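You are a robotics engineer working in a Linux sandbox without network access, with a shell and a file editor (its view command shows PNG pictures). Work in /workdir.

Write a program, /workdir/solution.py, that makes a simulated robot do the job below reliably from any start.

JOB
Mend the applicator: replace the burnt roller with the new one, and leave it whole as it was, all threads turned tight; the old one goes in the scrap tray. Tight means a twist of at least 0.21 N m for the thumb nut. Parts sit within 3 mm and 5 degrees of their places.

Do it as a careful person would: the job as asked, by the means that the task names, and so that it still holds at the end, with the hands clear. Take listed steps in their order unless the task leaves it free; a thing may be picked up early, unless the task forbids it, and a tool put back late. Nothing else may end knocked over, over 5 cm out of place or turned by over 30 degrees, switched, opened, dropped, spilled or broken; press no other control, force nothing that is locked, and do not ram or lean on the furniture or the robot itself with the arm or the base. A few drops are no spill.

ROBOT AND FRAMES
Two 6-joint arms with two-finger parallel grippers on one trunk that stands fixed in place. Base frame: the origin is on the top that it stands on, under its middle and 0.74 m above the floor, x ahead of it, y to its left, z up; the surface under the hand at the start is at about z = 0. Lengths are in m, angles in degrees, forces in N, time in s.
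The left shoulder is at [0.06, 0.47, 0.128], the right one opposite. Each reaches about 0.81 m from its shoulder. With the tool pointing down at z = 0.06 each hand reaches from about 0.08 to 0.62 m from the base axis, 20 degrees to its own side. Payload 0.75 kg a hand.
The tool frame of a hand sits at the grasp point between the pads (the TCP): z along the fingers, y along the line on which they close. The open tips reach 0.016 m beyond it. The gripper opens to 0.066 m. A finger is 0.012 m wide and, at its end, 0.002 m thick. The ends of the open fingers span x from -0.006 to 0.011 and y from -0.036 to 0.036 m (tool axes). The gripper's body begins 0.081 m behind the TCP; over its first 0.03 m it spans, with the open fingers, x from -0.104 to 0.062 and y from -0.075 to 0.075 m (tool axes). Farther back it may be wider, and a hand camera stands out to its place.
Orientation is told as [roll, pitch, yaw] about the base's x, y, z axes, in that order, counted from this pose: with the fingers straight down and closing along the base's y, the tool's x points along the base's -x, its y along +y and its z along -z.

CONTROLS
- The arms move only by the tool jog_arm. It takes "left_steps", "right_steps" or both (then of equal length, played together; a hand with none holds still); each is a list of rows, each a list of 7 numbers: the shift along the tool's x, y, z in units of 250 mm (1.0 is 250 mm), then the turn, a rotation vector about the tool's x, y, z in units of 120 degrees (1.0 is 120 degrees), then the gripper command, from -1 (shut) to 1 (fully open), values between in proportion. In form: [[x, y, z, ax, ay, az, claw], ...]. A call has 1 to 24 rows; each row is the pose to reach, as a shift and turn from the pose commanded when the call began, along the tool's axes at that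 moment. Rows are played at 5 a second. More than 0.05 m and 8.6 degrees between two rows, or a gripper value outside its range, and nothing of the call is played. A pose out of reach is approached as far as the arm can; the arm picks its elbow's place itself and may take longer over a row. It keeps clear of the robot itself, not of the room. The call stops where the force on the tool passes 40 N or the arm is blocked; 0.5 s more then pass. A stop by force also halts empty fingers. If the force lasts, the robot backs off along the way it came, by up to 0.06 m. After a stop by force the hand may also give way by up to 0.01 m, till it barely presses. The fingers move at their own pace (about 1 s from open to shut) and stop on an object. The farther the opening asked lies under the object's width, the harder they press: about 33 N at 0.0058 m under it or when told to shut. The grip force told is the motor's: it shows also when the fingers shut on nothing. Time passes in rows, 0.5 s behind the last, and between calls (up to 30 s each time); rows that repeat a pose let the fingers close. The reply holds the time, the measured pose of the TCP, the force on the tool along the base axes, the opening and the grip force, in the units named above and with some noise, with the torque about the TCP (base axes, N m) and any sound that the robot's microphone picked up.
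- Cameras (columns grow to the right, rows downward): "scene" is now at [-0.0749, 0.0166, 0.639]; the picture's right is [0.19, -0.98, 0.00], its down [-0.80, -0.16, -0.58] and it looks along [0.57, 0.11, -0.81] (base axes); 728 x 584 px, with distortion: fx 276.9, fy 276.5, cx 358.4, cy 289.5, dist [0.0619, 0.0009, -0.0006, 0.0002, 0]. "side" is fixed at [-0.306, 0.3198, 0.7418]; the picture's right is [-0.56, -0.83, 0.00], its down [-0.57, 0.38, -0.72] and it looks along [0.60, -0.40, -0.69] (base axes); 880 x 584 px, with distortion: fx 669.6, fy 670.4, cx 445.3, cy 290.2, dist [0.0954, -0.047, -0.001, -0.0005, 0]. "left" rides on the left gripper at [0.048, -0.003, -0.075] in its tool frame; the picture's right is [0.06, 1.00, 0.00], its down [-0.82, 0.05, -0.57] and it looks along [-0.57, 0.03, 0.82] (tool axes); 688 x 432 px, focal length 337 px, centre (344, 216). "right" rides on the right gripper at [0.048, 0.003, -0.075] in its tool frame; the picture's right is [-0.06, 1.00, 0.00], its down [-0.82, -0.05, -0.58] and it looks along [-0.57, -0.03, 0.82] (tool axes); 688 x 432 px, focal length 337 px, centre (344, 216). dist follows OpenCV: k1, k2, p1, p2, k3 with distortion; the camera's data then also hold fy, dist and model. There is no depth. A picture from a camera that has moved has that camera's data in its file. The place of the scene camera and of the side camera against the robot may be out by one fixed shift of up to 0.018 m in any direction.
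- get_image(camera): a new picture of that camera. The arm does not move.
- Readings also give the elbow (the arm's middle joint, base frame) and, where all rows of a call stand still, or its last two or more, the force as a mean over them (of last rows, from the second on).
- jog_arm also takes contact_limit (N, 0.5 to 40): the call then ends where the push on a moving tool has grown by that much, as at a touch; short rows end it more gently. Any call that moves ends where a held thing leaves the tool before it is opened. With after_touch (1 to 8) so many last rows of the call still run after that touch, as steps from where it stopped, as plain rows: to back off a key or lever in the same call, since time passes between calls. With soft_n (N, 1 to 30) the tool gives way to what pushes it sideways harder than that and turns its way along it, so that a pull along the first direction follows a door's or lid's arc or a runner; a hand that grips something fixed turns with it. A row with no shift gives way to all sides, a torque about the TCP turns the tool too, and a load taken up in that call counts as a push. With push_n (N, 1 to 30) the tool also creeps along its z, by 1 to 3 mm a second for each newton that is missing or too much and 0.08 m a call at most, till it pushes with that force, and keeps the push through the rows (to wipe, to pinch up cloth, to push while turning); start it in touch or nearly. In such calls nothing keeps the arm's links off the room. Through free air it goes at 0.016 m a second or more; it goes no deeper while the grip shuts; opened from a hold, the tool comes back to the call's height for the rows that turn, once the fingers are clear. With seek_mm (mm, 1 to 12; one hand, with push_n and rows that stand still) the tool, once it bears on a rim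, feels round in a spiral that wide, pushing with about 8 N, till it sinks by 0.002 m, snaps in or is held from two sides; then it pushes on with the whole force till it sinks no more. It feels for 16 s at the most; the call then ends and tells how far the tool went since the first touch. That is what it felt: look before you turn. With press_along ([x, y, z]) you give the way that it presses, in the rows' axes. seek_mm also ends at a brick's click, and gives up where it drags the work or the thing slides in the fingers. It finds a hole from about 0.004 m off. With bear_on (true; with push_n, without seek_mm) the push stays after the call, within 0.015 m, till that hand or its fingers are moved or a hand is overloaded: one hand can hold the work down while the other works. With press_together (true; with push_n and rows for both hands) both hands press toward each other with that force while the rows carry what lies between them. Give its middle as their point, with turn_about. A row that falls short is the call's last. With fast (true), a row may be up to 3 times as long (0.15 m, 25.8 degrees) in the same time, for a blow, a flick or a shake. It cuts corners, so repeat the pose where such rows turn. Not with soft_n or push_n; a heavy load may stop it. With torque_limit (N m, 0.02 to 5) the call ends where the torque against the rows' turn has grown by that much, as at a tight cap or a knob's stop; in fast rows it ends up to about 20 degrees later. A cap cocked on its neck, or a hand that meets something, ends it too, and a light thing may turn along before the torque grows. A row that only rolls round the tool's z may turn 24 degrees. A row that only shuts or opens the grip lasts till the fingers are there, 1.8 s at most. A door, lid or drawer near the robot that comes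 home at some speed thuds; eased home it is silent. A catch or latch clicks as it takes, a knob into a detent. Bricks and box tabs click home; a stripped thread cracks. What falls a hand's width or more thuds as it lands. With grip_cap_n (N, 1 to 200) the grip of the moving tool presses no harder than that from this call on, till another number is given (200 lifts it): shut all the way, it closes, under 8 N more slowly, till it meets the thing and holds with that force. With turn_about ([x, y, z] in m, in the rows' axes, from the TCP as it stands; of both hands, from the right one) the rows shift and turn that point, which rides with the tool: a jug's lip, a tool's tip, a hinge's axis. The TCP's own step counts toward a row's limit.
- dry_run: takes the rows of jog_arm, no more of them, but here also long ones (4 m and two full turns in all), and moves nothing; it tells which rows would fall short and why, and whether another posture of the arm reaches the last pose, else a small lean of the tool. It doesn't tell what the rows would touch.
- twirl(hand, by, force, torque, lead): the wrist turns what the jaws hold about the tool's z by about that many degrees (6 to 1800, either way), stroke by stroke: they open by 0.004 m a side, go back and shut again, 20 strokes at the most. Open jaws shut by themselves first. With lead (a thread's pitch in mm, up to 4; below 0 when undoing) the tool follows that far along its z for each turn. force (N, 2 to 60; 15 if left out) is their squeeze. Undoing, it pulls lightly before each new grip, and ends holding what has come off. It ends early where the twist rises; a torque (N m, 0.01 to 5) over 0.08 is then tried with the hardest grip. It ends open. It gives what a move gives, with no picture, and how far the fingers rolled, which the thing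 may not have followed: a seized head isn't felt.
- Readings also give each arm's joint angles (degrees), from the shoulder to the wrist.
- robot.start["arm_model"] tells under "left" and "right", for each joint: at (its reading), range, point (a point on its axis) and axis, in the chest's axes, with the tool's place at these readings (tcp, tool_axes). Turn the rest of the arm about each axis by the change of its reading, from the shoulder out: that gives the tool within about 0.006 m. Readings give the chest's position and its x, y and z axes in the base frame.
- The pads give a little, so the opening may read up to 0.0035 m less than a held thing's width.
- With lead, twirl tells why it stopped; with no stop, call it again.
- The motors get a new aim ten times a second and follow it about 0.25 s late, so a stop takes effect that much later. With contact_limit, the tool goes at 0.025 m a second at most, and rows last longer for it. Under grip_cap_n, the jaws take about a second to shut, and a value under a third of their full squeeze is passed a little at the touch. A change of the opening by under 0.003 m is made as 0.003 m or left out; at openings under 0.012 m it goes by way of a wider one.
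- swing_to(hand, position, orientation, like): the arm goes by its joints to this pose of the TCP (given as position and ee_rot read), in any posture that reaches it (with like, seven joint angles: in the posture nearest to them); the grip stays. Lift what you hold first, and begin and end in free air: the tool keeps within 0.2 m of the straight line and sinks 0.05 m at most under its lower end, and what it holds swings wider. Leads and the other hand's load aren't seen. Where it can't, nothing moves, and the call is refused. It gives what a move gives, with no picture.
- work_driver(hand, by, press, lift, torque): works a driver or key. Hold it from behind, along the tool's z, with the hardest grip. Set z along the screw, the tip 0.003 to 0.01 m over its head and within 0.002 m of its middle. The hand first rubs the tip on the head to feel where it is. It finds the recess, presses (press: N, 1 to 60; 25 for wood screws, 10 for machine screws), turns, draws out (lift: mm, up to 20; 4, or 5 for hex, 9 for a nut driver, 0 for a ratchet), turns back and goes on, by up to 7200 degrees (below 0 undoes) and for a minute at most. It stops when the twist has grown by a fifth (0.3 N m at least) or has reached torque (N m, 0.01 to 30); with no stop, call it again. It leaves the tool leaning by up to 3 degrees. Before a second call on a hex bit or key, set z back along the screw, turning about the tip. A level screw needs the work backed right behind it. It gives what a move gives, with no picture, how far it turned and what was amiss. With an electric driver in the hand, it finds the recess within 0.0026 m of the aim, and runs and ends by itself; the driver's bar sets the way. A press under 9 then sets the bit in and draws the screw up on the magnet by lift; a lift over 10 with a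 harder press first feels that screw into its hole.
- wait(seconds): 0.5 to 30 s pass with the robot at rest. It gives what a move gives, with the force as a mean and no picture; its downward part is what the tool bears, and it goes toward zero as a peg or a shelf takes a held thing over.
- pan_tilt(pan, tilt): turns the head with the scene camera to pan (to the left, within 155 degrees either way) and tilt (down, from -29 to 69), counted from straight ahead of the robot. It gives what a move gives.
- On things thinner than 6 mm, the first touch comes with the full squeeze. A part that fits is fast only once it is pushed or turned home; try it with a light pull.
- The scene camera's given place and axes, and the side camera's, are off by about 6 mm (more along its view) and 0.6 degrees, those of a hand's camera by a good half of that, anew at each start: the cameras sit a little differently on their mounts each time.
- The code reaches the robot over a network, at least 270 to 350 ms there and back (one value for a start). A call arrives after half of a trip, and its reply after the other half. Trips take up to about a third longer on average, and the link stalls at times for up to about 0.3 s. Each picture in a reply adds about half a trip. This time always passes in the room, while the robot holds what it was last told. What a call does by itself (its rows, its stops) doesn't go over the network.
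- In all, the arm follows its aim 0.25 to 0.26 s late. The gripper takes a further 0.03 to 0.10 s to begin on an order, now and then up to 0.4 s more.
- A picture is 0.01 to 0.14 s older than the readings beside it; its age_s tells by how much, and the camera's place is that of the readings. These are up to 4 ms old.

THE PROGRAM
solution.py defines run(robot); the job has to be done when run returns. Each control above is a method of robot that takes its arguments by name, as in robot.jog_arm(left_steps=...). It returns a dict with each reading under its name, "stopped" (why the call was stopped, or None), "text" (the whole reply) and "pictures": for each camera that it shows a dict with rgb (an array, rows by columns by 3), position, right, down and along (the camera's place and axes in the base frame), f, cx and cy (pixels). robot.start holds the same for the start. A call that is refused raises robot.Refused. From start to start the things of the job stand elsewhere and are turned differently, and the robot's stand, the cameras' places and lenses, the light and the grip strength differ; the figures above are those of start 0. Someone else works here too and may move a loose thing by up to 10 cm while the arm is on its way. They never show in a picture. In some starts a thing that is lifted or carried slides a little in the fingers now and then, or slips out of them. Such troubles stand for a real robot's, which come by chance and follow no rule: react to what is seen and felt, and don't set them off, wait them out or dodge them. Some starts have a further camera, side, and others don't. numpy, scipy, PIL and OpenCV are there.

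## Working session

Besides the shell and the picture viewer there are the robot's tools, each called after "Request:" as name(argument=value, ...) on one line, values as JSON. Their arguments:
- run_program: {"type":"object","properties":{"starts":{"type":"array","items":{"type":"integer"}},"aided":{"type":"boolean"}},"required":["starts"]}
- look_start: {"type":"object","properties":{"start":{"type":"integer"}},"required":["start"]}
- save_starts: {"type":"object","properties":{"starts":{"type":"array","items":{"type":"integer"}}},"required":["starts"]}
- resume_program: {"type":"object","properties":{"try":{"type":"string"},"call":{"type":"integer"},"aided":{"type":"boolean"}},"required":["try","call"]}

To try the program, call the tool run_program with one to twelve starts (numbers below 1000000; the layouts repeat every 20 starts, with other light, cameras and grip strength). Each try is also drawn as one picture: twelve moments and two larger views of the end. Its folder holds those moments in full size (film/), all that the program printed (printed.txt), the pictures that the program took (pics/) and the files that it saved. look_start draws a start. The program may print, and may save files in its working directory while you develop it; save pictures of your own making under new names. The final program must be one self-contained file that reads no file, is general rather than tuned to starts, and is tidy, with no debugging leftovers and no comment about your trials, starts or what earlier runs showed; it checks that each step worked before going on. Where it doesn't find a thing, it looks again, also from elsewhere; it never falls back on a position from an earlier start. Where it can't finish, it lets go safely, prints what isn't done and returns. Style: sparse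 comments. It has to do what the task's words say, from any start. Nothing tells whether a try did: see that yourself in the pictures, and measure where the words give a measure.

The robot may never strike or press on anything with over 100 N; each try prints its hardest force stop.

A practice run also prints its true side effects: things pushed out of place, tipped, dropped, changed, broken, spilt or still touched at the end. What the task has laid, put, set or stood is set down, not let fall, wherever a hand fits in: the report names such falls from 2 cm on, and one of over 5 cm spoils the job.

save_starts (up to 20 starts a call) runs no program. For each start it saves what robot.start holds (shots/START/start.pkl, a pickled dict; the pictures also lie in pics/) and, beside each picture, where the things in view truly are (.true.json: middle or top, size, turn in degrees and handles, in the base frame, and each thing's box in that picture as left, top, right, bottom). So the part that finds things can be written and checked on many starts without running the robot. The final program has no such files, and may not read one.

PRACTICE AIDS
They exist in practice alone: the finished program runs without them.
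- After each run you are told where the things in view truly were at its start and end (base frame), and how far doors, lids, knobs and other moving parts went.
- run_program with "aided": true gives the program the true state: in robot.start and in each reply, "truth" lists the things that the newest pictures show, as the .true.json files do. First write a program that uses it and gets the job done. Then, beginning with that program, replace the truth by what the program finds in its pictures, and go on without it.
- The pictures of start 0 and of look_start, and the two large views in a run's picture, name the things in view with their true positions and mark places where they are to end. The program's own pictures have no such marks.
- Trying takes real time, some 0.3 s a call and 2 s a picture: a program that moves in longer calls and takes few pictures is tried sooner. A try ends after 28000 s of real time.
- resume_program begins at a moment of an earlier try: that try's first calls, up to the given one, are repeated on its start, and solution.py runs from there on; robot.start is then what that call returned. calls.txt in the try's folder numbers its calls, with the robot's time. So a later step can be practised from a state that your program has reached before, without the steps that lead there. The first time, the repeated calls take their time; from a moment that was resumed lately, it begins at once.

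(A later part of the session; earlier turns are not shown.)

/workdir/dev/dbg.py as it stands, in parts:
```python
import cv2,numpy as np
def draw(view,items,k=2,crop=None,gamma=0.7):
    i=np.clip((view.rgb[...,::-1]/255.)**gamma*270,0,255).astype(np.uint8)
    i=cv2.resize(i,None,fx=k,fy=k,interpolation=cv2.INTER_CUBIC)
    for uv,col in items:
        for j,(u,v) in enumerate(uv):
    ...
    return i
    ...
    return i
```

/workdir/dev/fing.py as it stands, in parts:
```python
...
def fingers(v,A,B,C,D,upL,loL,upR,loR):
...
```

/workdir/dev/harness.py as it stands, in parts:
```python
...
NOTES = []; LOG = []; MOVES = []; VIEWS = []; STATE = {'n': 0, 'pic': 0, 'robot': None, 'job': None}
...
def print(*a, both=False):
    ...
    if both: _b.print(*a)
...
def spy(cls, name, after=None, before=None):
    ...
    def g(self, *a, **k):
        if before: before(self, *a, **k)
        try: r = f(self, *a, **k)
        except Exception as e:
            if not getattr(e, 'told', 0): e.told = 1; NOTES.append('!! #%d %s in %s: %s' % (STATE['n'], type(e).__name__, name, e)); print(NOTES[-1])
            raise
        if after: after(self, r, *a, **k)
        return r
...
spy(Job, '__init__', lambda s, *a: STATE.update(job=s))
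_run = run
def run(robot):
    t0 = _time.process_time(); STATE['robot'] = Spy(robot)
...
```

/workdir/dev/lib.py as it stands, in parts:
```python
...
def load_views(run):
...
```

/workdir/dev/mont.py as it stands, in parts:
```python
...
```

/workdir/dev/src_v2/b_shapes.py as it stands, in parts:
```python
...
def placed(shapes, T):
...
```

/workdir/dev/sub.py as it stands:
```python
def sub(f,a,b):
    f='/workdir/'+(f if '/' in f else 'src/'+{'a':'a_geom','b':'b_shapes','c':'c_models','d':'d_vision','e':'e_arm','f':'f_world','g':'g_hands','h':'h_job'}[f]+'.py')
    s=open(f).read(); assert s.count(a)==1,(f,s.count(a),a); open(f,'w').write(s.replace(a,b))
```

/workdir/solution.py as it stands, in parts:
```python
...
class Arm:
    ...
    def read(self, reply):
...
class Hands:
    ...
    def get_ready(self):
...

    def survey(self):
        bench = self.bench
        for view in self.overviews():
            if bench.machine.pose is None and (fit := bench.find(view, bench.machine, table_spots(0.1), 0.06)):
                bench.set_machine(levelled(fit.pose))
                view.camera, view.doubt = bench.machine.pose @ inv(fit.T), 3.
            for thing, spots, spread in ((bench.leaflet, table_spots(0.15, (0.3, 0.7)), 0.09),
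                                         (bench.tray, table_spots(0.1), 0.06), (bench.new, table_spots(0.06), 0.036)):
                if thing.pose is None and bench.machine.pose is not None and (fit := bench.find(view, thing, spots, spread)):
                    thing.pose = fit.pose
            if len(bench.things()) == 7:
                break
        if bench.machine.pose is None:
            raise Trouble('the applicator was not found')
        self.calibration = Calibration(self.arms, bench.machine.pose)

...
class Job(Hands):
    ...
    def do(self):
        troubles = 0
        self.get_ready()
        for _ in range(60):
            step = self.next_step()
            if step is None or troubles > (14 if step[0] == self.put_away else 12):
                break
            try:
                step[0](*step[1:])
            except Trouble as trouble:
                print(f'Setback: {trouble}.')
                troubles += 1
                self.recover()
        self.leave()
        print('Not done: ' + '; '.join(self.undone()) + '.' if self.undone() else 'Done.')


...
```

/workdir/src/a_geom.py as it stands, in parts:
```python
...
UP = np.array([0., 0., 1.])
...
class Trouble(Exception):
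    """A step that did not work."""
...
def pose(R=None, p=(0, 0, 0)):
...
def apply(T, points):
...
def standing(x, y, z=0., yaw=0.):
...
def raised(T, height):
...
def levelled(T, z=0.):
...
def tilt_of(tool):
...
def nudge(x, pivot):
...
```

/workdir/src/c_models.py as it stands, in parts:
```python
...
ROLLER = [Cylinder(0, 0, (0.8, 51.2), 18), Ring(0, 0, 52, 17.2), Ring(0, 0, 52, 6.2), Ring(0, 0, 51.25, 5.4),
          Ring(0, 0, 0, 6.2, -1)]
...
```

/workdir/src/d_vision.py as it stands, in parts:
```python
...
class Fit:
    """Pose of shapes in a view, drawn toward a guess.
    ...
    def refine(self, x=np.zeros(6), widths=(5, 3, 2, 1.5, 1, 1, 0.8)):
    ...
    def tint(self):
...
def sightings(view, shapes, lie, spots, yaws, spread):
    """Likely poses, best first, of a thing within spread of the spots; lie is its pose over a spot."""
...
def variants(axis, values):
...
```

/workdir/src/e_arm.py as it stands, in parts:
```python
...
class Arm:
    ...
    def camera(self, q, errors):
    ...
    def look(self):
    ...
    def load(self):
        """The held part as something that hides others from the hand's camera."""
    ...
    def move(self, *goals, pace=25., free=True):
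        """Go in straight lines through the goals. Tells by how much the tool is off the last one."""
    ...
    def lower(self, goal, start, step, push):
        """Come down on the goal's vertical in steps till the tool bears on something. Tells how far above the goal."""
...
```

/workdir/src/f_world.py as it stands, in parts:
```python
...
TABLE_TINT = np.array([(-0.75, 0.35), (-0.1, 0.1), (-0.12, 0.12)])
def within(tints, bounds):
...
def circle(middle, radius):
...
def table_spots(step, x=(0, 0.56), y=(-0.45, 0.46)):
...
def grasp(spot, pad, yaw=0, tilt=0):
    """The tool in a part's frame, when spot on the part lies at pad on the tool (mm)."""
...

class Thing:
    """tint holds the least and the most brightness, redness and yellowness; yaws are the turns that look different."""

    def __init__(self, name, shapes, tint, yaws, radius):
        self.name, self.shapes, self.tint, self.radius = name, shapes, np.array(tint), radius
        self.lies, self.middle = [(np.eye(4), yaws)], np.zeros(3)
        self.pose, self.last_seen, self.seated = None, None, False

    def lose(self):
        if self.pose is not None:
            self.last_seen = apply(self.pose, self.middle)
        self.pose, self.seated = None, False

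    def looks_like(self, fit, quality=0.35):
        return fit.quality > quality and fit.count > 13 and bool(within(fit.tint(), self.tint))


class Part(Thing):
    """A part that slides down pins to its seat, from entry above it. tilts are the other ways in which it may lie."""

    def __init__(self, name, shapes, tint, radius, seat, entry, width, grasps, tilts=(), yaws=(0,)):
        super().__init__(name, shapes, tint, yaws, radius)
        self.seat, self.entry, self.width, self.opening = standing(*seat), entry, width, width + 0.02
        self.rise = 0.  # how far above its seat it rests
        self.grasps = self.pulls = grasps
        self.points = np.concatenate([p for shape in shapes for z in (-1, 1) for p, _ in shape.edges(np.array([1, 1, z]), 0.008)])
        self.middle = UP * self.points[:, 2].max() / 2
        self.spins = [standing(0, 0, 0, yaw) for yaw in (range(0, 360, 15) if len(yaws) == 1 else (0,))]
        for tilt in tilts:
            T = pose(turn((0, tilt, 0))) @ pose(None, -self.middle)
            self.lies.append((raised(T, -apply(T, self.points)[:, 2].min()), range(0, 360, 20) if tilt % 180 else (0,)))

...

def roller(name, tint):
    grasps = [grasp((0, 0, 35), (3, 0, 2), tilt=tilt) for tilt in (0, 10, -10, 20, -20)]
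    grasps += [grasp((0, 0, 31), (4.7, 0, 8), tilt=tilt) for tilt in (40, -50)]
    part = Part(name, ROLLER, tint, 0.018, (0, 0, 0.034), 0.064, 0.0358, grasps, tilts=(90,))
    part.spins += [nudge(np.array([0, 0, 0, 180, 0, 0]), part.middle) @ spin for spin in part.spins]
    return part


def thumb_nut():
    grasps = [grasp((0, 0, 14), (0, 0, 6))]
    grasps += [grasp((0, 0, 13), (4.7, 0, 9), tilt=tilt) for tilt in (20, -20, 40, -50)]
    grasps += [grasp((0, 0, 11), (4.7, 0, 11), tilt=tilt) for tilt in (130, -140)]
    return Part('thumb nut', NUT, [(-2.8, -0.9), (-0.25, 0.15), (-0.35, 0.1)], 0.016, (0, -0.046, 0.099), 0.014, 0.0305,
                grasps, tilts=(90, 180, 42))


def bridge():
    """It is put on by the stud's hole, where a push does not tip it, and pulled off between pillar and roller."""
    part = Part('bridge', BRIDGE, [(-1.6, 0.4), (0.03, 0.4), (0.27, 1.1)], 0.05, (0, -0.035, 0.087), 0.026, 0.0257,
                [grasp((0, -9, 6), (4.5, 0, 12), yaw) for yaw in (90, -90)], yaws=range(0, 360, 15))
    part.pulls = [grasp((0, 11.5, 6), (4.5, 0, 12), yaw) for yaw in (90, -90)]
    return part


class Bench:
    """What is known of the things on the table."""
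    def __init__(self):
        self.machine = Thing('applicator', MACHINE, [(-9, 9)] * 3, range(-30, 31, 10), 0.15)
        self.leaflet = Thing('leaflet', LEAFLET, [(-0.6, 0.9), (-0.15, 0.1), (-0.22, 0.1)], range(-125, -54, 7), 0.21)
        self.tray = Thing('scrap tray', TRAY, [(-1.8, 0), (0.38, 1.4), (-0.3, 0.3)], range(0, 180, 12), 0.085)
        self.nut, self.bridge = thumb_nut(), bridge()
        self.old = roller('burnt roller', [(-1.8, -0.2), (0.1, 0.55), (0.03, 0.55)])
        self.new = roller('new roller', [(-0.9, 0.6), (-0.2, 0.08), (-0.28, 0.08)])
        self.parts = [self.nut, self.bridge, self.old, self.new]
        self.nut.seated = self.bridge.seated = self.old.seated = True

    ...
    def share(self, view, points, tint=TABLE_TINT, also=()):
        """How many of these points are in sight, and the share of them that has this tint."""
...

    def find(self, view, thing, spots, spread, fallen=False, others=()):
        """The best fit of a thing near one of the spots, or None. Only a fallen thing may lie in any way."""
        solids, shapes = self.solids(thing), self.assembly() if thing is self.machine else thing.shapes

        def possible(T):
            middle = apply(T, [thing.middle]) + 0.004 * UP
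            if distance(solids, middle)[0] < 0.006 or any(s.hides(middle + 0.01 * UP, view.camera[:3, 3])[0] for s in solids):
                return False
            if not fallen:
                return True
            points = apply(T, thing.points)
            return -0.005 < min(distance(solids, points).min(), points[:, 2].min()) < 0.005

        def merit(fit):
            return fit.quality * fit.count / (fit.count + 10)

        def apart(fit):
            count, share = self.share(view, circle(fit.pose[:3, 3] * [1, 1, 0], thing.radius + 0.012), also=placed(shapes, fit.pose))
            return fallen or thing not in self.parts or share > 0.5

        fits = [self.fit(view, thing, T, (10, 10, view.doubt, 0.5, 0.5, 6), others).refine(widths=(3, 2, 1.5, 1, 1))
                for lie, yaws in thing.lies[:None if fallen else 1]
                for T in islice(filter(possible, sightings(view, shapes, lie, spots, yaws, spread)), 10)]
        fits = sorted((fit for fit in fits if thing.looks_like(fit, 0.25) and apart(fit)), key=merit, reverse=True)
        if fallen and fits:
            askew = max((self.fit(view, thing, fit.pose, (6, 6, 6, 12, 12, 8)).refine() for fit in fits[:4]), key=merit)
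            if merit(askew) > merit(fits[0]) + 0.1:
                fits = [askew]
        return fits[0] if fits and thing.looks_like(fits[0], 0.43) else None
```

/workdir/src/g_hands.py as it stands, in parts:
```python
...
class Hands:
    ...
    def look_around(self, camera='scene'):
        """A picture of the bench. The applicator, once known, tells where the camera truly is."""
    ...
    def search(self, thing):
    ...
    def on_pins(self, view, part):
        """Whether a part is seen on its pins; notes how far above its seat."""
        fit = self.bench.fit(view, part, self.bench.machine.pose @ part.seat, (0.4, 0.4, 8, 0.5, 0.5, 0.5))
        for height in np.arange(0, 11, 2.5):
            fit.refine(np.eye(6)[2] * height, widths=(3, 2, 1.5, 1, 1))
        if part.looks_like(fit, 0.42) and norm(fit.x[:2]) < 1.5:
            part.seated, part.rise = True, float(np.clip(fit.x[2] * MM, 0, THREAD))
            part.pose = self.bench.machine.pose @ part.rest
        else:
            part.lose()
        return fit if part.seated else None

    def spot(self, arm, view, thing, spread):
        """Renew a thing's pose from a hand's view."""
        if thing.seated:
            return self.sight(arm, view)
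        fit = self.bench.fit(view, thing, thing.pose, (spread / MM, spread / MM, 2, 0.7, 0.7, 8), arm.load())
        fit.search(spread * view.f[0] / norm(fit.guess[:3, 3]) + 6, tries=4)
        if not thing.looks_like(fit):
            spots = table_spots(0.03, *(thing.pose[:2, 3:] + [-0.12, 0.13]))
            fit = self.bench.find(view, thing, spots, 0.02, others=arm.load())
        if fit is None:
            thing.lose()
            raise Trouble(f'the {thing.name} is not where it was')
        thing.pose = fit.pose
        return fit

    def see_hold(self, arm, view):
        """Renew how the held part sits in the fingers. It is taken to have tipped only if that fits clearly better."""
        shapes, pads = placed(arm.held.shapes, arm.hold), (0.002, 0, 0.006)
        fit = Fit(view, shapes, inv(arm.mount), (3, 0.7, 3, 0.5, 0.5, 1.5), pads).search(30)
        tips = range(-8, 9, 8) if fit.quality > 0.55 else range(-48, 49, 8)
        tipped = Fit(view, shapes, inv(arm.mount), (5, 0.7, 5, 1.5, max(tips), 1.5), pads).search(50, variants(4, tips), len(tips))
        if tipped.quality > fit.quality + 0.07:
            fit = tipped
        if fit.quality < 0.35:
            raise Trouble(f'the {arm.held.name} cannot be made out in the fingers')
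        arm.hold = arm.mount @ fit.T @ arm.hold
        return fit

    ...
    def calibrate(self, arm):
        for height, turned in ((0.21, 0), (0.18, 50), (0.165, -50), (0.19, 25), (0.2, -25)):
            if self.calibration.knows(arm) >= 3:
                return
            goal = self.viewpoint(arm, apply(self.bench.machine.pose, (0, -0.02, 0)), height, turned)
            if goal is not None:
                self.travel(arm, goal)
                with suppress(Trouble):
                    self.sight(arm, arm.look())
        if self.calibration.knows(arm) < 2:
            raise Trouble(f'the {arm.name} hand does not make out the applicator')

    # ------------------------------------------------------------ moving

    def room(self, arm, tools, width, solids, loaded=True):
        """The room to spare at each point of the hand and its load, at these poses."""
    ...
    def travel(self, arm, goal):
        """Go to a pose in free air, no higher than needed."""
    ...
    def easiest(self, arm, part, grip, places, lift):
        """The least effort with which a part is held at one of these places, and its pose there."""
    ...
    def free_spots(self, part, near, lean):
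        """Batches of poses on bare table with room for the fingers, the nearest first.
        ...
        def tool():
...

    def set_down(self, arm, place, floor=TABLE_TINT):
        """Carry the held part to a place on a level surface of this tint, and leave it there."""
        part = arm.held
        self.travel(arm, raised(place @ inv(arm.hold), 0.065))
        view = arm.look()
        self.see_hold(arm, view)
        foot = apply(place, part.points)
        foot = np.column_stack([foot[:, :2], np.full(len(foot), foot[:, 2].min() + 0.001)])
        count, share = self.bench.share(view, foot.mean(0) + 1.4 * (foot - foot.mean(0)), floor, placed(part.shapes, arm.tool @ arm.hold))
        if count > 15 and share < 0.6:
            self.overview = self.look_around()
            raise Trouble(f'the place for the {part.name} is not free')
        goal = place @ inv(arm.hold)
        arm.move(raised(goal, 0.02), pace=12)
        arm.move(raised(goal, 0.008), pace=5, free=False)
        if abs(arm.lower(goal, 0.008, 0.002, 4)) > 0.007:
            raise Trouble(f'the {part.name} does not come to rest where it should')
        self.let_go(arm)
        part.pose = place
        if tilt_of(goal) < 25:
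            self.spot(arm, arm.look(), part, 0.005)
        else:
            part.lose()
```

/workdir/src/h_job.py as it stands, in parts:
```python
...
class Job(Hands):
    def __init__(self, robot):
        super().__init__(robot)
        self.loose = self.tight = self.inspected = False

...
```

View /workdir/dev/m.png

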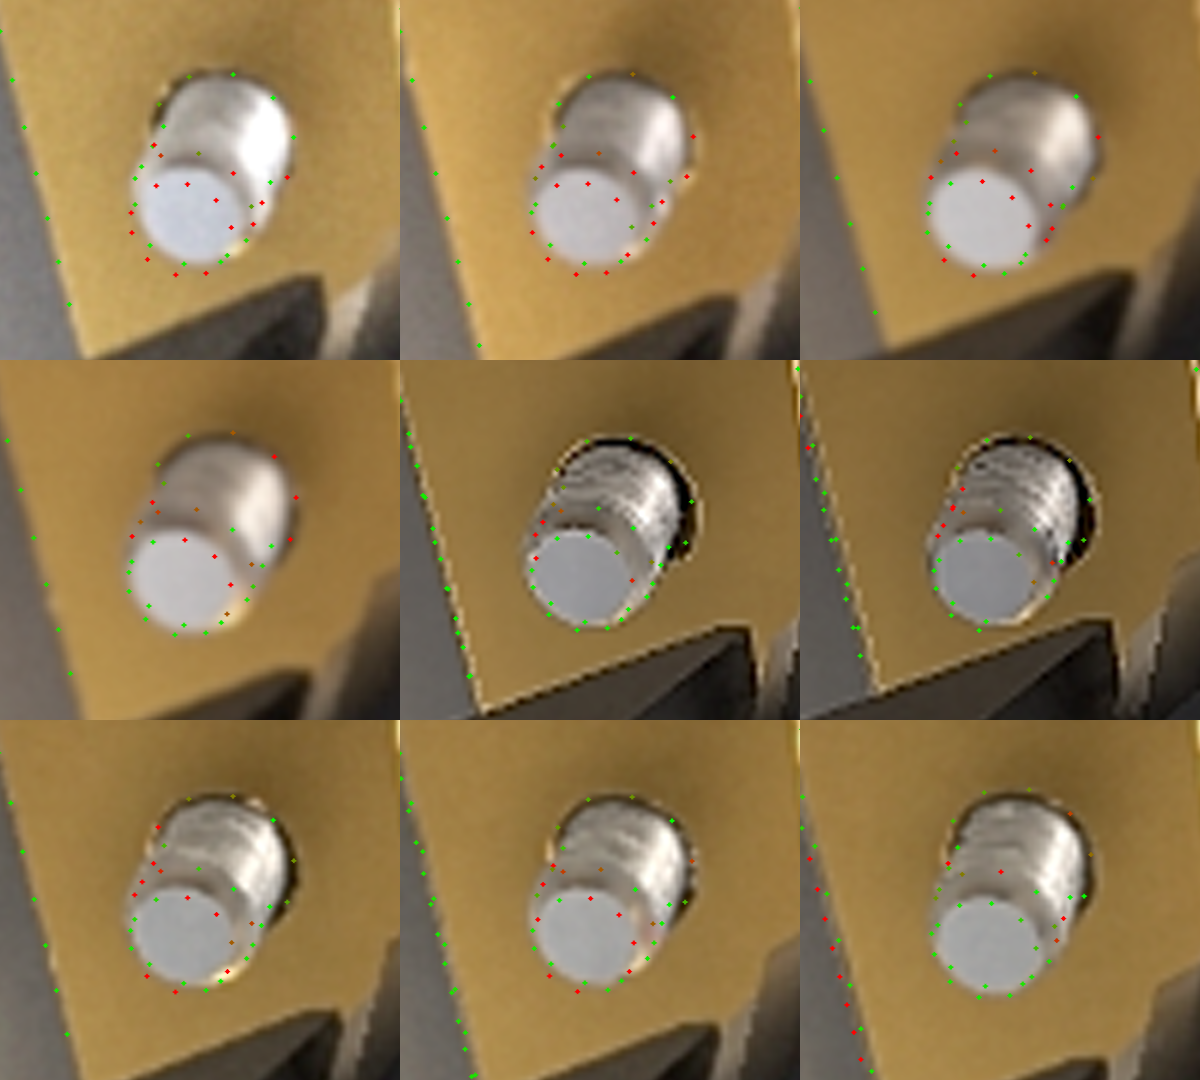

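```bash
cd /workdir/dev && rm -rf src_v3 && cp -r ../src src_v3 && python - <<'E'
from sub import sub
# the camera's true place in the tool frame
sub('c','FINGER = np.array([(15.25, 14.9, -15), (9.4, 1.85, 14.8), (9.4, 0.1, 14.8), (-0.3, 0.05, 14.8), (-18.6, 5.1, -35)])',
 'FINGER = np.array([(14.05, 14.9, -15), (8.2, 1.85, 14.8), (8.2, 0.1, 14.8), (-1.5, 0.05, 14.8), (-19.8, 5.1, -35)])')
sub('c','''((16, 0, 9.4, 2), (8, -3, 11, 5), (0, -6, 12, 8.5), (-15, -11, 15, 15),
                                             (-35, -19, 19, 22), (-60, -22, 22, 30))''','''((16, -1.5, 8.5, 2), (8, -4, 10, 5), (0, -7, 11, 8.5), (-15, -12, 14, 15),
                                             (-35, -20, 18, 22), (-60, -22, 22, 30))''')
sub('e','''    def camera(self, q, errors):
        return self.chain.tool(q + errors[:6]) @ nudge(errors[6:], UP * 0.01) @ self.mount
''','''    def camera(self, q, errors):
        return self.chain.tool(q + errors[:6]) @ nudge(errors[6:], UP * 0.01) @ self.mount

    @property
    def eye(self):
        """The camera in the tool's frame."""
        return nudge(self.errors[6:], UP * 0.01) @ self.mount
''')
sub('e','inv(self.mount) @ self.hold','inv(self.eye) @ self.hold')
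sub('f',"[grasp((0, 0, 35), (3, 0, 2), tilt=tilt)","[grasp((0, 0, 35), (2, 0, 2), tilt=tilt)")
sub('f',"(0, 0, 31), (4.7, 0, 8)","(0, 0, 31), (3.5, 0, 8)")
sub('f',"(0, 0, 13), (4.7, 0, 9)","(0, 0, 13), (3.5, 0, 9)")
sub('f',"(0, 0, 11), (4.7, 0, 11)","(0, 0, 11), (3.5, 0, 11)")
sub('f',"(0, -9, 6), (4.5, 0, 12)","(0, -9, 6), (3.3, 0, 12)")
sub('f',"(0, 11.5, 6), (4.5, 0, 12)","(0, 11.5, 6), (3.3, 0, 12)")
# tint
sub('d','''    def tint(self):
        middle = self.points.mean(0)
        tints = self.view.tints(apply(self.T, middle + 0.65 * (self.points - middle)))
        return np.median(tints, axis=0) if len(tints) else np.full(3, np.inf)
''','''    def tint(self, share=1.):
        """The tint within the outline, taken from its darkest share."""
        middle = self.points.mean(0)
        tints = self.view.tints(apply(self.T, middle + 0.65 * (self.points - middle)))
        tints = tints[np.argsort(tints[:, 0])[:int(share * len(tints))]]
        return np.median(tints, axis=0) if len(tints) else np.full(3, np.inf)
''')
E
cat > t_tint2.py <<'E'
from lib import *
np.set_printoptions(precision=2)
for run in sorted(glob.glob('../runs/01[789]*')):
    run=run.split('/')[-1]; V=load_views(run); B=Bench()
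    ws=[w for w in V if hasattr(w,'poses') and w.poses.get('burnt roller') is not None and 'burnt roller' not in w.seated and w.held!='burnt roller']
    if not ws: continue
    w=ws[min(1,len(ws)-1)]
    for t in (B.machine,B.leaflet,B.tray,*B.parts): t.pose=w.poses.get(t.name)
    for p in B.parts: p.seated=p.name in w.seated
    for v in [ws[0]]+[v for v in V if v.name=='scene' and v.n>w.n][-1:]:
        if v.name=='scene':
            B.nut.seated=B.bridge.seated=B.new.seated=True
            fit=B.fit(v,B.machine,B.machine.pose,(20,20,12,.5,.5,2)).search(30); v.camera=levelled(B.machine.pose)@inv(fit.T)
        f=B.fit(v,B.old,B.old.pose,(10,10,3,1,1,5)).search(10)
        if f.count: print(run,v.name,'q %.2f'%f.quality,f.count,f.tint(),f.tint(.5))
E
python t_tint2.py
```

```text
018_start13 left q 0.08 167 [-0.12  0.03  0.01] [-0.25  0.04  0.03]
018_start13 scene q 0.45 53 [-1.28  0.78  0.11] [-1.41  0.9   0.14]
018_start7 right q 0.73 76 [-0.5   0.05 -0.08] [-1.07  0.24  0.02]
018_start7 scene q 0.82 60 [-0.99  0.22  0.04] [-1.33  0.43  0.25]
019_start1 left q 0.52 205 [-0.95  0.34  0.27] [-0.99  0.38  0.32]
019_start1 scene q 0.87 55 [-0.93  0.2   0.01] [-1.33  0.37  0.21]
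019_start13 left q 0.60 203 [-0.83  0.22  0.06] [-0.97  0.39  0.22]
019_start13 scene q 0.95 53 [-0.56  0.07 -0.1 ] [-1.36  0.26 -0.07]
019_start2 left q 0.50 199 [-1.01  0.37  0.31] [-1.06  0.37  0.32]
019_start2 scene q 0.83 54 [-1.14  0.24  0.02] [-1.49  0.43  0.15]
019_start6 left q 0.45 220 [-1.01  0.34  0.25] [-1.1   0.52  0.37]
019_start6 scene q 0.91 53 [-0.68  0.09 -0.07] [-1.46  0.48  0.29]
019_start8 left q 0.52 214 [-1.04  0.34  0.27] [-1.13  0.52  0.48]
019_start8 scene q 0.90 61 [-0.88  0.14 -0.07] [-1.37  0.46  0.37]
019_start9 left q 0.56 211 [-0.86  0.24  0.08] [-1.    0.59  0.49]
```

```bash
cd /workdir/dev && python - <<'E'
from sub import sub
sub('f','''class Thing:
    """tint holds the least and the most brightness, redness and yellowness; yaws are the turns that look different."""

    def __init__(self, name, shapes, tint, yaws, radius):
        self.name, self.shapes, self.tint, self.radius = name, shapes, np.array(tint), radius
        self.lies, self.middle = [(np.eye(4), yaws)], np.zeros(3)
''','''class Thing:
    """tint bounds its brightness, redness and yellowness; clear is the least quality of a true fit from near by."""

    def __init__(self, name, shapes, tint, clear, radius, yaws):
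        self.name, self.shapes, self.tint, self.clear, self.radius = name, shapes, np.array(tint), clear, radius
        self.lies, self.middle, self.dark_share = [(np.eye(4), yaws)], np.zeros(3), 1.
''')
sub('f','''    def looks_like(self, fit, quality=0.35):
        return fit.quality > quality and fit.count > 13 and bool(within(fit.tint(), self.tint))
''','''    def looks_like(self, fit, leeway=0.):
        least = self.clear if norm(fit.T[:3, 3]) < 0.4 else 0.43
        return fit.quality > least - leeway and fit.count > 13 and bool(within(fit.tint(self.dark_share), self.tint))
''')
sub('f','''    def __init__(self, name, shapes, tint, radius, seat, entry, width, grasps, tilts=(), yaws=(0,)):
        super().__init__(name, shapes, tint, yaws, radius)''','''    def __init__(self, name, shapes, tint, clear, radius, seat, entry, width, grasps, tilts=(), yaws=(0,)):
        super().__init__(name, shapes, tint, clear, radius, yaws)''')
sub('f','def roller(name, tint):','def roller(name, tint, clear, dark_share):')
sub('f','''    part = Part(name, ROLLER, tint, 0.018, (0, 0, 0.034), 0.064, 0.0358, grasps, tilts=(90,))
''','''    part = Part(name, ROLLER, tint, clear, 0.018, (0, 0, 0.034), 0.064, 0.0358, grasps, tilts=(90,))
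    part.dark_share = dark_share
''')
sub('f',"""(-0.35, 0.1)], 0.016, (0, -0.046, 0.099), 0.014, 0.0305,
                grasps, tilts=(90, 180, 42))""","""(-0.35, 0.1)], 0.44, 0.016,
                (0, -0.046, 0.099), 0.014, 0.0305, grasps, tilts=(90, 180, 42))""")
sub('f',"(0.27, 1.1)], 0.05, (0, -0.035","(0.27, 1.1)], 0.56, 0.05, (0, -0.035")
sub('f',"[(-9, 9)] * 3, range(-30, 31, 10), 0.15)","[(-9, 9)] * 3, 0.36, 0.15, range(-30, 31, 10))")
sub('f',"(-0.22, 0.1)], range(-125, -54, 7), 0.21)","(-0.22, 0.1)], 0.43, 0.21, range(-125, -54, 7))")
sub('f',"(-0.3, 0.3)], range(0, 180, 12), 0.085)","(-0.3, 0.3)], 0.42, 0.085, range(0, 180, 12))")
sub('f',"[(-1.8, -0.2), (0.1, 0.55), (0.03, 0.55)])","[(-2.1, -0.4), (0.14, 0.68), (-0.15, 0.65)], 0.38, 0.5)")
sub('f',"(-0.28, 0.08)])","(-0.28, 0.08)], 0.35, 1.)")
sub('f','''        fits = [self.fit(view, thing, T, (10, 10, view.doubt, 0.5, 0.5, 6), others).refine(widths=(3, 2, 1.5, 1, 1))
                for lie, yaws in thing.lies[:None if fallen else 1]
                for T in islice(filter(possible, sightings(view, shapes, lie, spots, yaws, spread)), 10)]
        fits = sorted((fit for fit in fits if thing.looks_like(fit, 0.25) and apart(fit)), key=merit, reverse=True)
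''','''        def refined(T):
            return self.fit(view, thing, T, (10, 10, view.doubt, 0.5, 0.5, 6)).refine(widths=(3, 2, 1.5, 1, 1))

        fits = [refined(T) for lie, yaws in thing.lies[:None if fallen else 1]
                for T in islice(filter(possible, sightings(view, shapes, lie, spots, yaws, spread)), 10)]
        if fits and thing is self.bridge:
            fits.append(refined(max(fits, key=merit).pose @ standing(0, 0, 0, 180)))
        fits = sorted((fit for fit in fits if thing.looks_like(fit, 0.2) and apart(fit)), key=merit, reverse=True)
''')
sub('f','def find(self, view, thing, spots, spread, fallen=False, others=()):','def find(self, view, thing, spots, spread, fallen=False):')
sub('f','thing.looks_like(fits[0], 0.43) else','thing.looks_like(fits[0]) else')
sub('g','part.looks_like(fit, 0.42) and','part.looks_like(fit) and')
sub('g','''        if not thing.looks_like(fit):
            spots = table_spots(0.03, *(thing.pose[:2, 3:] + [-0.12, 0.13]))
            fit = self.bench.find(view, thing, spots, 0.02, others=arm.load())
        if fit is None:
            thing.lose()''','''        if not thing.looks_like(fit):
            thing.lose()''')
sub('g','''        """Renew how the held part sits in the fingers. It is taken to have tipped only if that fits clearly better."""
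        shapes, pads = placed(arm.held.shapes, arm.hold), (0.002, 0, 0.006)
        fit = Fit(view, shapes, inv(arm.mount), (3, 0.7, 3, 0.5, 0.5, 1.5), pads).search(30)
        tips = range(-8, 9, 8) if fit.quality > 0.55 else range(-48, 49, 8)
        tipped = Fit(view, shapes, inv(arm.mount), (5, 0.7, 5, 1.5, max(tips), 1.5), pads).search(50, variants(4, tips), len(tips))
        if tipped.quality > fit.quality + 0.07:
            fit = tipped
        if fit.quality < 0.35:
            raise Trouble(f'the {arm.held.name} cannot be made out in the fingers')
        arm.hold = arm.mount @ fit.T @ arm.hold
''','''        """Renew how the held part sits in the fingers. It is taken to have moved far only if that fits clearly better."""
        shapes, pads = placed(arm.held.shapes, arm.hold), (0.002, 0, 0.006)
        fit = Fit(view, shapes, inv(arm.eye), (3, 0.7, 3, 0.5, 0.5, 1.5), pads).search(30)
        far = 48 if fit.quality < arm.held.clear + 0.15 else 8
        starts = variants(4, range(-far, far + 1, 8)) + variants(0, range(-far, far + 1, 16))
        moved = Fit(view, shapes, inv(arm.eye), (far / 2, 0.7, 5, 1.5, far, 1.5), pads).search(50, starts, len(starts))
        if moved.quality > fit.quality + 0.07:
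            fit = moved
        if fit.quality < arm.held.clear:
            raise Trouble(f'the {arm.held.name} cannot be made out in the fingers')
        arm.hold = arm.eye @ fit.T @ arm.hold
''')
sub('g','''    def set_down(self, arm, place, floor=TABLE_TINT):
        """Carry the held part to a place on a level surface of this tint, and leave it there."""
        part = arm.held
        self.travel(arm, raised(place @ inv(arm.hold), 0.065))
        view = arm.look()
        self.see_hold(arm, view)
        foot = apply(place, part.points)
        foot = np.column_stack([foot[:, :2], np.full(len(foot), foot[:, 2].min() + 0.001)])
        count, share = self.bench.share(view, foot.mean(0) + 1.4 * (foot - foot.mean(0)), floor, placed(part.shapes, arm.tool @ arm.hold))
        if count > 15 and share < 0.6:
            self.overview = self.look_around()
            raise Trouble(f'the place for the {part.name} is not free')
        goal = place @ inv(arm.hold)
        arm.move(raised(goal, 0.02), pace=12)
        arm.move(raised(goal, 0.008), pace=5, free=False)
        if abs(arm.lower(goal, 0.008, 0.002, 4)) > 0.007:
            raise Trouble(f'the {part.name} does not come to rest where it should')
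''','''    def set_down(self, arm, place, floor=TABLE_TINT, by_feel=False):
        """Carry the held part to a place on a level surface of this tint, and leave it there."""
        part = arm.held
        self.travel(arm, raised(place @ inv(arm.hold), 0.065))
        view = arm.look()
        if not by_feel:
            self.see_hold(arm, view)
        foot = np.r_[apply(place, part.middle)[:2], apply(place, part.points)[:, 2].min() + 0.001]
        around = np.vstack([circle(foot, part.radius * k) for k in (0.7, 1.1, 1.5)])
        count, share = self.bench.share(view, around, floor, placed(part.shapes, arm.tool @ arm.hold))
        if count > 15 and share < 0.6:
            self.overview = self.look_around()
            raise Trouble(f'the place for the {part.name} is not free')
        goal, clear = place @ inv(arm.hold), 0.04 if by_feel else 0.008
        arm.move(raised(goal, clear + 0.012), pace=12)
        arm.move(raised(goal, clear), pace=5, free=False)
        if abs(arm.lower(goal, clear, 0.002, 4)) > 0.007 and not by_feel:
            raise Trouble(f'the {part.name} does not come to rest where it should')
''')
sub('h','''        with suppress(Trouble):
            self.see_hold(arm, arm.look())
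        near = 0.7 * self.bench.machine.pose[:3, 3] + 0.3 * arm.shoulder
        for places in self.free_spots(arm.held, near, tilt_of(arm.hold)):
            effort, end = self.easiest(arm, arm.held, inv(arm.hold), places, 0.065)
            if np.isfinite(effort):
                return self.set_down(arm, end)
''','''        with suppress(Trouble):
            self.see_hold(arm, arm.look())
        near = 0.7 * self.bench.machine.pose[:3, 3] + 0.3 * arm.shoulder
        for places in self.free_spots(arm.held, near, tilt_of(arm.hold)):
            effort, end = self.easiest(arm, arm.held, inv(arm.hold), [raised(T, 0.012) for T in places], 0.055)
            if np.isfinite(effort):
                return self.set_down(arm, raised(end, -0.012), by_feel=True)
''')
sub('h','''        self.loose = self.tight = self.inspected = False''','''        self.ready = self.loose = self.tight = self.inspected = False''')
E
grep -n "ready" ../src/*.py
```

```text
../src/g_hands.py:47:    def get_ready(self):
../src/h_job.py:14:        self.ready = self.loose = self.tight = self.inspected = False
../src/h_job.py:243:        self.get_ready()
```

```bash
cd /workdir/dev && python - <<'E'
from sub import sub
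sub('h','''        self.ready = self.loose = self.tight = self.inspected = False''','''        self.loose = self.tight = self.inspected = False''')
sub('g','''    def survey(self):
        bench = self.bench
''','''    def survey(self):
        bench = self.bench
        if self.overview is None:
            self.get_ready()
''')
sub('h','''        self.get_ready()
''','')
sub('h','''            except Trouble as trouble:
                print''','''            except Exception as trouble:
                print''')
sub('dev/harness.py',"NOTES.append('!! #%d %s in %s: %s' % (STATE['n'], type(e).__name__, name, e)); print(NOTES[-1])","NOTES.append('!! #%d %s in %s: %s' % (STATE['n'], type(e).__name__, name, e)); print(NOTES[-1]); isinstance(e, Trouble) or print(_tb.format_exc())")
sub('dev/harness.py',"_run = run\n","import os; print(os.getcwd())\n_run = run\n")
E
./build.sh dev/harness.py 2>&1 || (cd .. && dev/build.sh dev/harness.py); cat build.sh; cd ..; python -c "import ast;ast.parse(open('solution.py').read())"; wc -l solution.py; python -m pyflakes solution.py | head
```

```text
1679 solution.py
#!/bin/bash
# usage: build.sh [extra files...]  -> solution.py
cd /workdir; cat src/[a-y]_*.py "$@" > solution.py; python3 -m py_compile solution.py && wc -l solution.py; rm -rf __pycache__
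1679 solution.py
python3.13: No module named pyflakes
```

Request:
run_program(starts=[26,28,29,24,27,31,32,35,37,38,39,25], aided=true)

```text
start 26: the simulator could not run this start; take another

start 28: the simulator could not run this start; take another

start 29: the program ran to its end; ended at 649 s after 318 calls; force stops 0; side effects: none; picture: runs/020_start29/film.png
truly, at the start (base frame, m): new roller middle [0.339, 0.062, 0.026], turned 139.0 degrees; bearing bridge middle [0.23, -0.075, 0.093], turned -90.0 degrees; thumb nut middle [0.23, -0.086, 0.109], turned -90.0 degrees; burnt roller middle [0.23, -0.04, 0.06], turned -90.0 degrees; scrap tray top [0.32, 0.237, 0.004], turned -119.0 degrees; scrap tray middle [0.32, 0.237, 0.015], turned -119.0 degrees; applicator leaflet middle [0.542, 0.085, 0.133], turned -94.0 degrees
truly, at the end (base frame, m): new roller middle [0.23, -0.04, 0.06], turned 121.0 degrees; bearing bridge middle [0.23, -0.075, 0.093], turned -90.0 degrees; thumb nut middle [0.23, -0.086, 0.109], turned 160.0 degrees; burnt roller middle [0.322, 0.233, 0.03], turned -59.0 degrees; scrap tray top [0.32, 0.236, 0.004], turned -119.0 degrees; scrap tray middle [0.32, 0.236, 0.015], turned -119.0 degrees
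!! #141 Trouble in spot: the new roller is not where it was
calls 318 pictures 44 cpu 66 time 648.3

start 24: the program ran to its end; ended at 674 s after 319 calls; force stops 0; side effects: none; picture: runs/020_start24/film.png
truly, at the start (base frame, m): new roller middle [0.384, -0.148, 0.026], turned 155.0 degrees; bearing bridge middle [0.28, -0.025, 0.093], turned -90.0 degrees; thumb nut middle [0.28, -0.036, 0.109], turned -90.0 degrees; burnt roller middle [0.28, 0.01, 0.06], turned -90.0 degrees; scrap tray top [0.167, 0.286, 0.004], turned -117.0 degrees; scrap tray middle [0.167, 0.286, 0.015], turned -117.0 degrees; applicator leaflet middle [0.593, -0.004, 0.133], turned -97.0 degrees
truly, at the end (base frame, m): new roller middle [0.28, 0.01, 0.06], turned -179.0 degrees; bearing bridge middle [0.28, -0.025, 0.093], turned -90.0 degrees; thumb nut middle [0.28, -0.036, 0.109], turned 3.0 degrees; burnt roller middle [0.171, 0.282, 0.03], turned -40.0 degrees; scrap tray top [0.167, 0.285, 0.004], turned -117.0 degrees; scrap tray middle [0.167, 0.285, 0.015], turned -117.0 degrees

calls 319 pictures 40 cpu 59 time 673.3

start 27: the program ran to its end; ended at 642 s after 317 calls; force stops 0; side effects: none; picture: runs/020_start27/film.png
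truly, at the start (base frame, m): new roller middle [0.112, -0.057, 0.026], turned 33.0 degrees; bearing bridge middle [0.23, -0.025, 0.093], turned -90.0 degrees; thumb nut middle [0.23, -0.036, 0.109], turned -90.0 degrees; burnt roller middle [0.23, 0.01, 0.06], turned -90.0 degrees; scrap tray top [0.171, 0.282, 0.004], turned -105.0 degrees; applicator leaflet middle [0.448, -0.089, 0.133], turned -80.0 degrees; scrap tray middle [0.171, 0.282, 0.015], turned -105.0 degrees
truly, at the end (base frame, m): new roller middle [0.23, 0.01, 0.06], turned 0.0 degrees; bearing bridge middle [0.23, -0.025, 0.093], turned -90.0 degrees; thumb nut middle [0.23, -0.036, 0.109], turned 14.0 degrees; burnt roller middle [0.174, 0.279, 0.03], turned -30.0 degrees; scrap tray top [0.171, 0.282, 0.004], turned -105.0 degrees; scrap tray middle [0.171, 0.282, 0.015], turned -105.0 degrees; applicator leaflet middle [0.448, -0.089, 0.133], turned -80.0 degrees

calls 317 pictures 40 cpu 62 time 641.7

start 31: the program ran to its end; ended at 690 s after 335 calls; force stops 1, the hardest at 63 N; side effects: none; picture: runs/020_start31/film.png
truly, at the start (base frame, m): new roller middle [0.349, -0.231, 0.026], turned -160.0 degrees; bearing bridge middle [0.23, -0.075, 0.093], turned -90.0 degrees; thumb nut middle [0.23, -0.086, 0.109], turned -90.0 degrees; burnt roller middle [0.23, -0.04, 0.06], turned -90.0 degrees; scrap tray top [0.206, 0.249, 0.004], turned -76.0 degrees; applicator leaflet middle [0.469, 0.041, 0.133], turned -95.0 degrees; scrap tray middle [0.206, 0.249, 0.015], turned -76.0 degrees
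truly, at the end (base frame, m): new roller middle [0.23, -0.04, 0.06], turned -144.0 degrees; bearing bridge middle [0.23, -0.075, 0.093], turned -90.0 degrees; thumb nut middle [0.23, -0.086, 0.109], turned 156.0 degrees; burnt roller middle [0.207, 0.245, 0.03], turned -46.0 degrees; scrap tray top [0.206, 0.249, 0.004], turned -76.0 degrees; scrap tray middle [0.206, 0.249, 0.015], turned -76.0 degrees; applicator leaflet middle [0.469, 0.041, 0.133], turned -95.0 degrees
!! #75 Trouble in follow: the thumb nut slipped from the fingers
calls 335 pictures 44 cpu 63 time 689.4

start 32: the program ran to its end; ended at 752 s after 354 calls; force stops 0; side effects: none; picture: runs/020_start32/film.png
truly, at the start (base frame, m): new roller middle [0.124, -0.061, 0.026], turned 85.0 degrees; bearing bridge middle [0.28, -0.075, 0.093], turned -90.0 degrees; thumb nut middle [0.28, -0.086, 0.109], turned -90.0 degrees; burnt roller middle [0.28, -0.04, 0.06], turned -90.0 degrees; scrap tray top [0.285, 0.223, 0.004], turned -98.0 degrees; applicator leaflet middle [0.545, 0.016, 0.133], turned -97.0 degrees; scrap tray middle [0.285, 0.223, 0.015], turned -98.0 degrees
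truly, at the end (base frame, m): new roller middle [0.28, -0.04, 0.06], turned 74.0 degrees; bearing bridge middle [0.28, -0.075, 0.093], turned -90.0 degrees; thumb nut middle [0.28, -0.086, 0.109], turned 148.0 degrees; burnt roller middle [0.288, 0.219, 0.03], turned -53.0 degrees; scrap tray top [0.285, 0.222, 0.004], turned -98.0 degrees; scrap tray middle [0.285, 0.222, 0.015], turned -98.0 degrees
!! #198 Trouble in take: the fingers missed the bridge
calls 354 pictures 47 cpu 75 time 750.8

start 35: the program ran to its end; ended at 692 s after 335 calls; force stops 0; side effects: none; picture: runs/020_start35/film.png
truly, at the start (base frame, m): new roller middle [0.133, -0.158, 0.026], turned 156.0 degrees; bearing bridge middle [0.33, -0.025, 0.093], turned -90.0 degrees; thumb nut middle [0.33, -0.036, 0.109], turned -90.0 degrees; burnt roller middle [0.33, 0.01, 0.06], turned -90.0 degrees; scrap tray top [0.387, 0.28, 0.004], turned -101.0 degrees; scrap tray middle [0.387, 0.28, 0.015], turned -101.0 degrees; applicator leaflet middle [0.601, 0.14, 0.133], turned -86.0 degrees
truly, at the end (base frame, m): new roller middle [0.33, 0.01, 0.06], turned 156.0 degrees; bearing bridge middle [0.33, -0.025, 0.093], turned -90.0 degrees; thumb nut middle [0.33, -0.036, 0.109], turned 11.0 degrees; burnt roller middle [0.391, 0.277, 0.03], turned -41.0 degrees; scrap tray top [0.387, 0.28, 0.004], turned -101.0 degrees; scrap tray middle [0.387, 0.28, 0.015], turned -101.0 degrees

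calls 335 pictures 40 cpu 59 time 690.8

start 37: the program ran to its end; ended at 691 s after 322 calls; force stops 0; side effects: none; picture: runs/020_start37/film.png
truly, at the start (base frame, m): new roller middle [0.403, 0.047, 0.026], turned 18.0 degrees; bearing bridge middle [0.28, -0.025, 0.093], turned -90.0 degrees; thumb nut middle [0.28, -0.036, 0.109], turned -90.0 degrees; burnt roller middle [0.28, 0.01, 0.06], turned -90.0 degrees; scrap tray top [0.356, 0.294, 0.004], turned -88.0 degrees; scrap tray middle [0.356, 0.294, 0.015], turned -88.0 degrees; applicator leaflet middle [0.59, -0.011, 0.133], turned -88.0 degrees
truly, at the end (base frame, m): new roller middle [0.28, 0.01, 0.06], turned -11.0 degrees; bearing bridge middle [0.28, -0.025, 0.093], turned -90.0 degrees; thumb nut middle [0.28, -0.036, 0.109], turned 11.0 degrees; burnt roller middle [0.362, 0.29, 0.03], turned -13.0 degrees; scrap tray top [0.356, 0.294, 0.004], turned -88.0 degrees; scrap tray middle [0.356, 0.294, 0.015], turned -88.0 degrees

calls 322 pictures 40 cpu 59 time 689.7

start 38: the program ran to its end; ended at 647 s after 302 calls; force stops 0; side effects: none; picture: runs/020_start38/film.png
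truly, at the start (base frame, m): new roller middle [0.317, -0.299, 0.026], turned 35.0 degrees; bearing bridge middle [0.28, -0.075, 0.093], turned -90.0 degrees; thumb nut middle [0.28, -0.086, 0.109], turned -90.0 degrees; burnt roller middle [0.28, -0.04, 0.06], turned -90.0 degrees; scrap tray top [0.309, 0.255, 0.004], turned -122.0 degrees; applicator leaflet middle [0.56, 0.031, 0.133], turned -106.0 degrees; scrap tray middle [0.309, 0.255, 0.015], turned -122.0 degrees
truly, at the end (base frame, m): new roller middle [0.28, -0.04, 0.06], turned 98.0 degrees; bearing bridge middle [0.28, -0.075, 0.093], turned -90.0 degrees; thumb nut middle [0.28, -0.086, 0.109], turned 160.0 degrees; burnt roller middle [0.315, 0.251, 0.03], turned -62.0 degrees; scrap tray top [0.309, 0.255, 0.004], turned -122.0 degrees; scrap tray middle [0.309, 0.255, 0.015], turned -122.0 degrees

calls 302 pictures 40 cpu 57 time 646.2

start 39: the simulator could not run this start; take another

start 25: the program ran to its end; ended at 663 s after 313 calls; force stops 0; side effects: none; picture: runs/020_start25/film.png
truly, at the start (base frame, m): new roller middle [0.223, -0.028, 0.026], turned 75.0 degrees; bearing bridge middle [0.33, 0.025, 0.093], turned -90.0 degrees; thumb nut middle [0.33, 0.014, 0.109], turned -90.0 degrees; burnt roller middle [0.33, 0.06, 0.06], turned -90.0 degrees; scrap tray top [0.327, 0.338, 0.004], turned -75.0 degrees; scrap tray middle [0.327, 0.338, 0.015], turned -75.0 degrees; applicator leaflet middle [0.623, 0.088, 0.133], turned -82.0 degrees
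truly, at the end (base frame, m): new roller middle [0.33, 0.06, 0.06], turned 76.0 degrees; bearing bridge middle [0.33, 0.025, 0.093], turned -90.0 degrees; thumb nut middle [0.33, 0.014, 0.109], turned 136.0 degrees; burnt roller middle [0.329, 0.339, 0.03], turned 5.0 degrees; scrap tray top [0.327, 0.338, 0.004], turned -75.0 degrees; scrap tray middle [0.327, 0.338, 0.015], turned -75.0 degrees

calls 313 pictures 37 cpu 58 time 662.6
```

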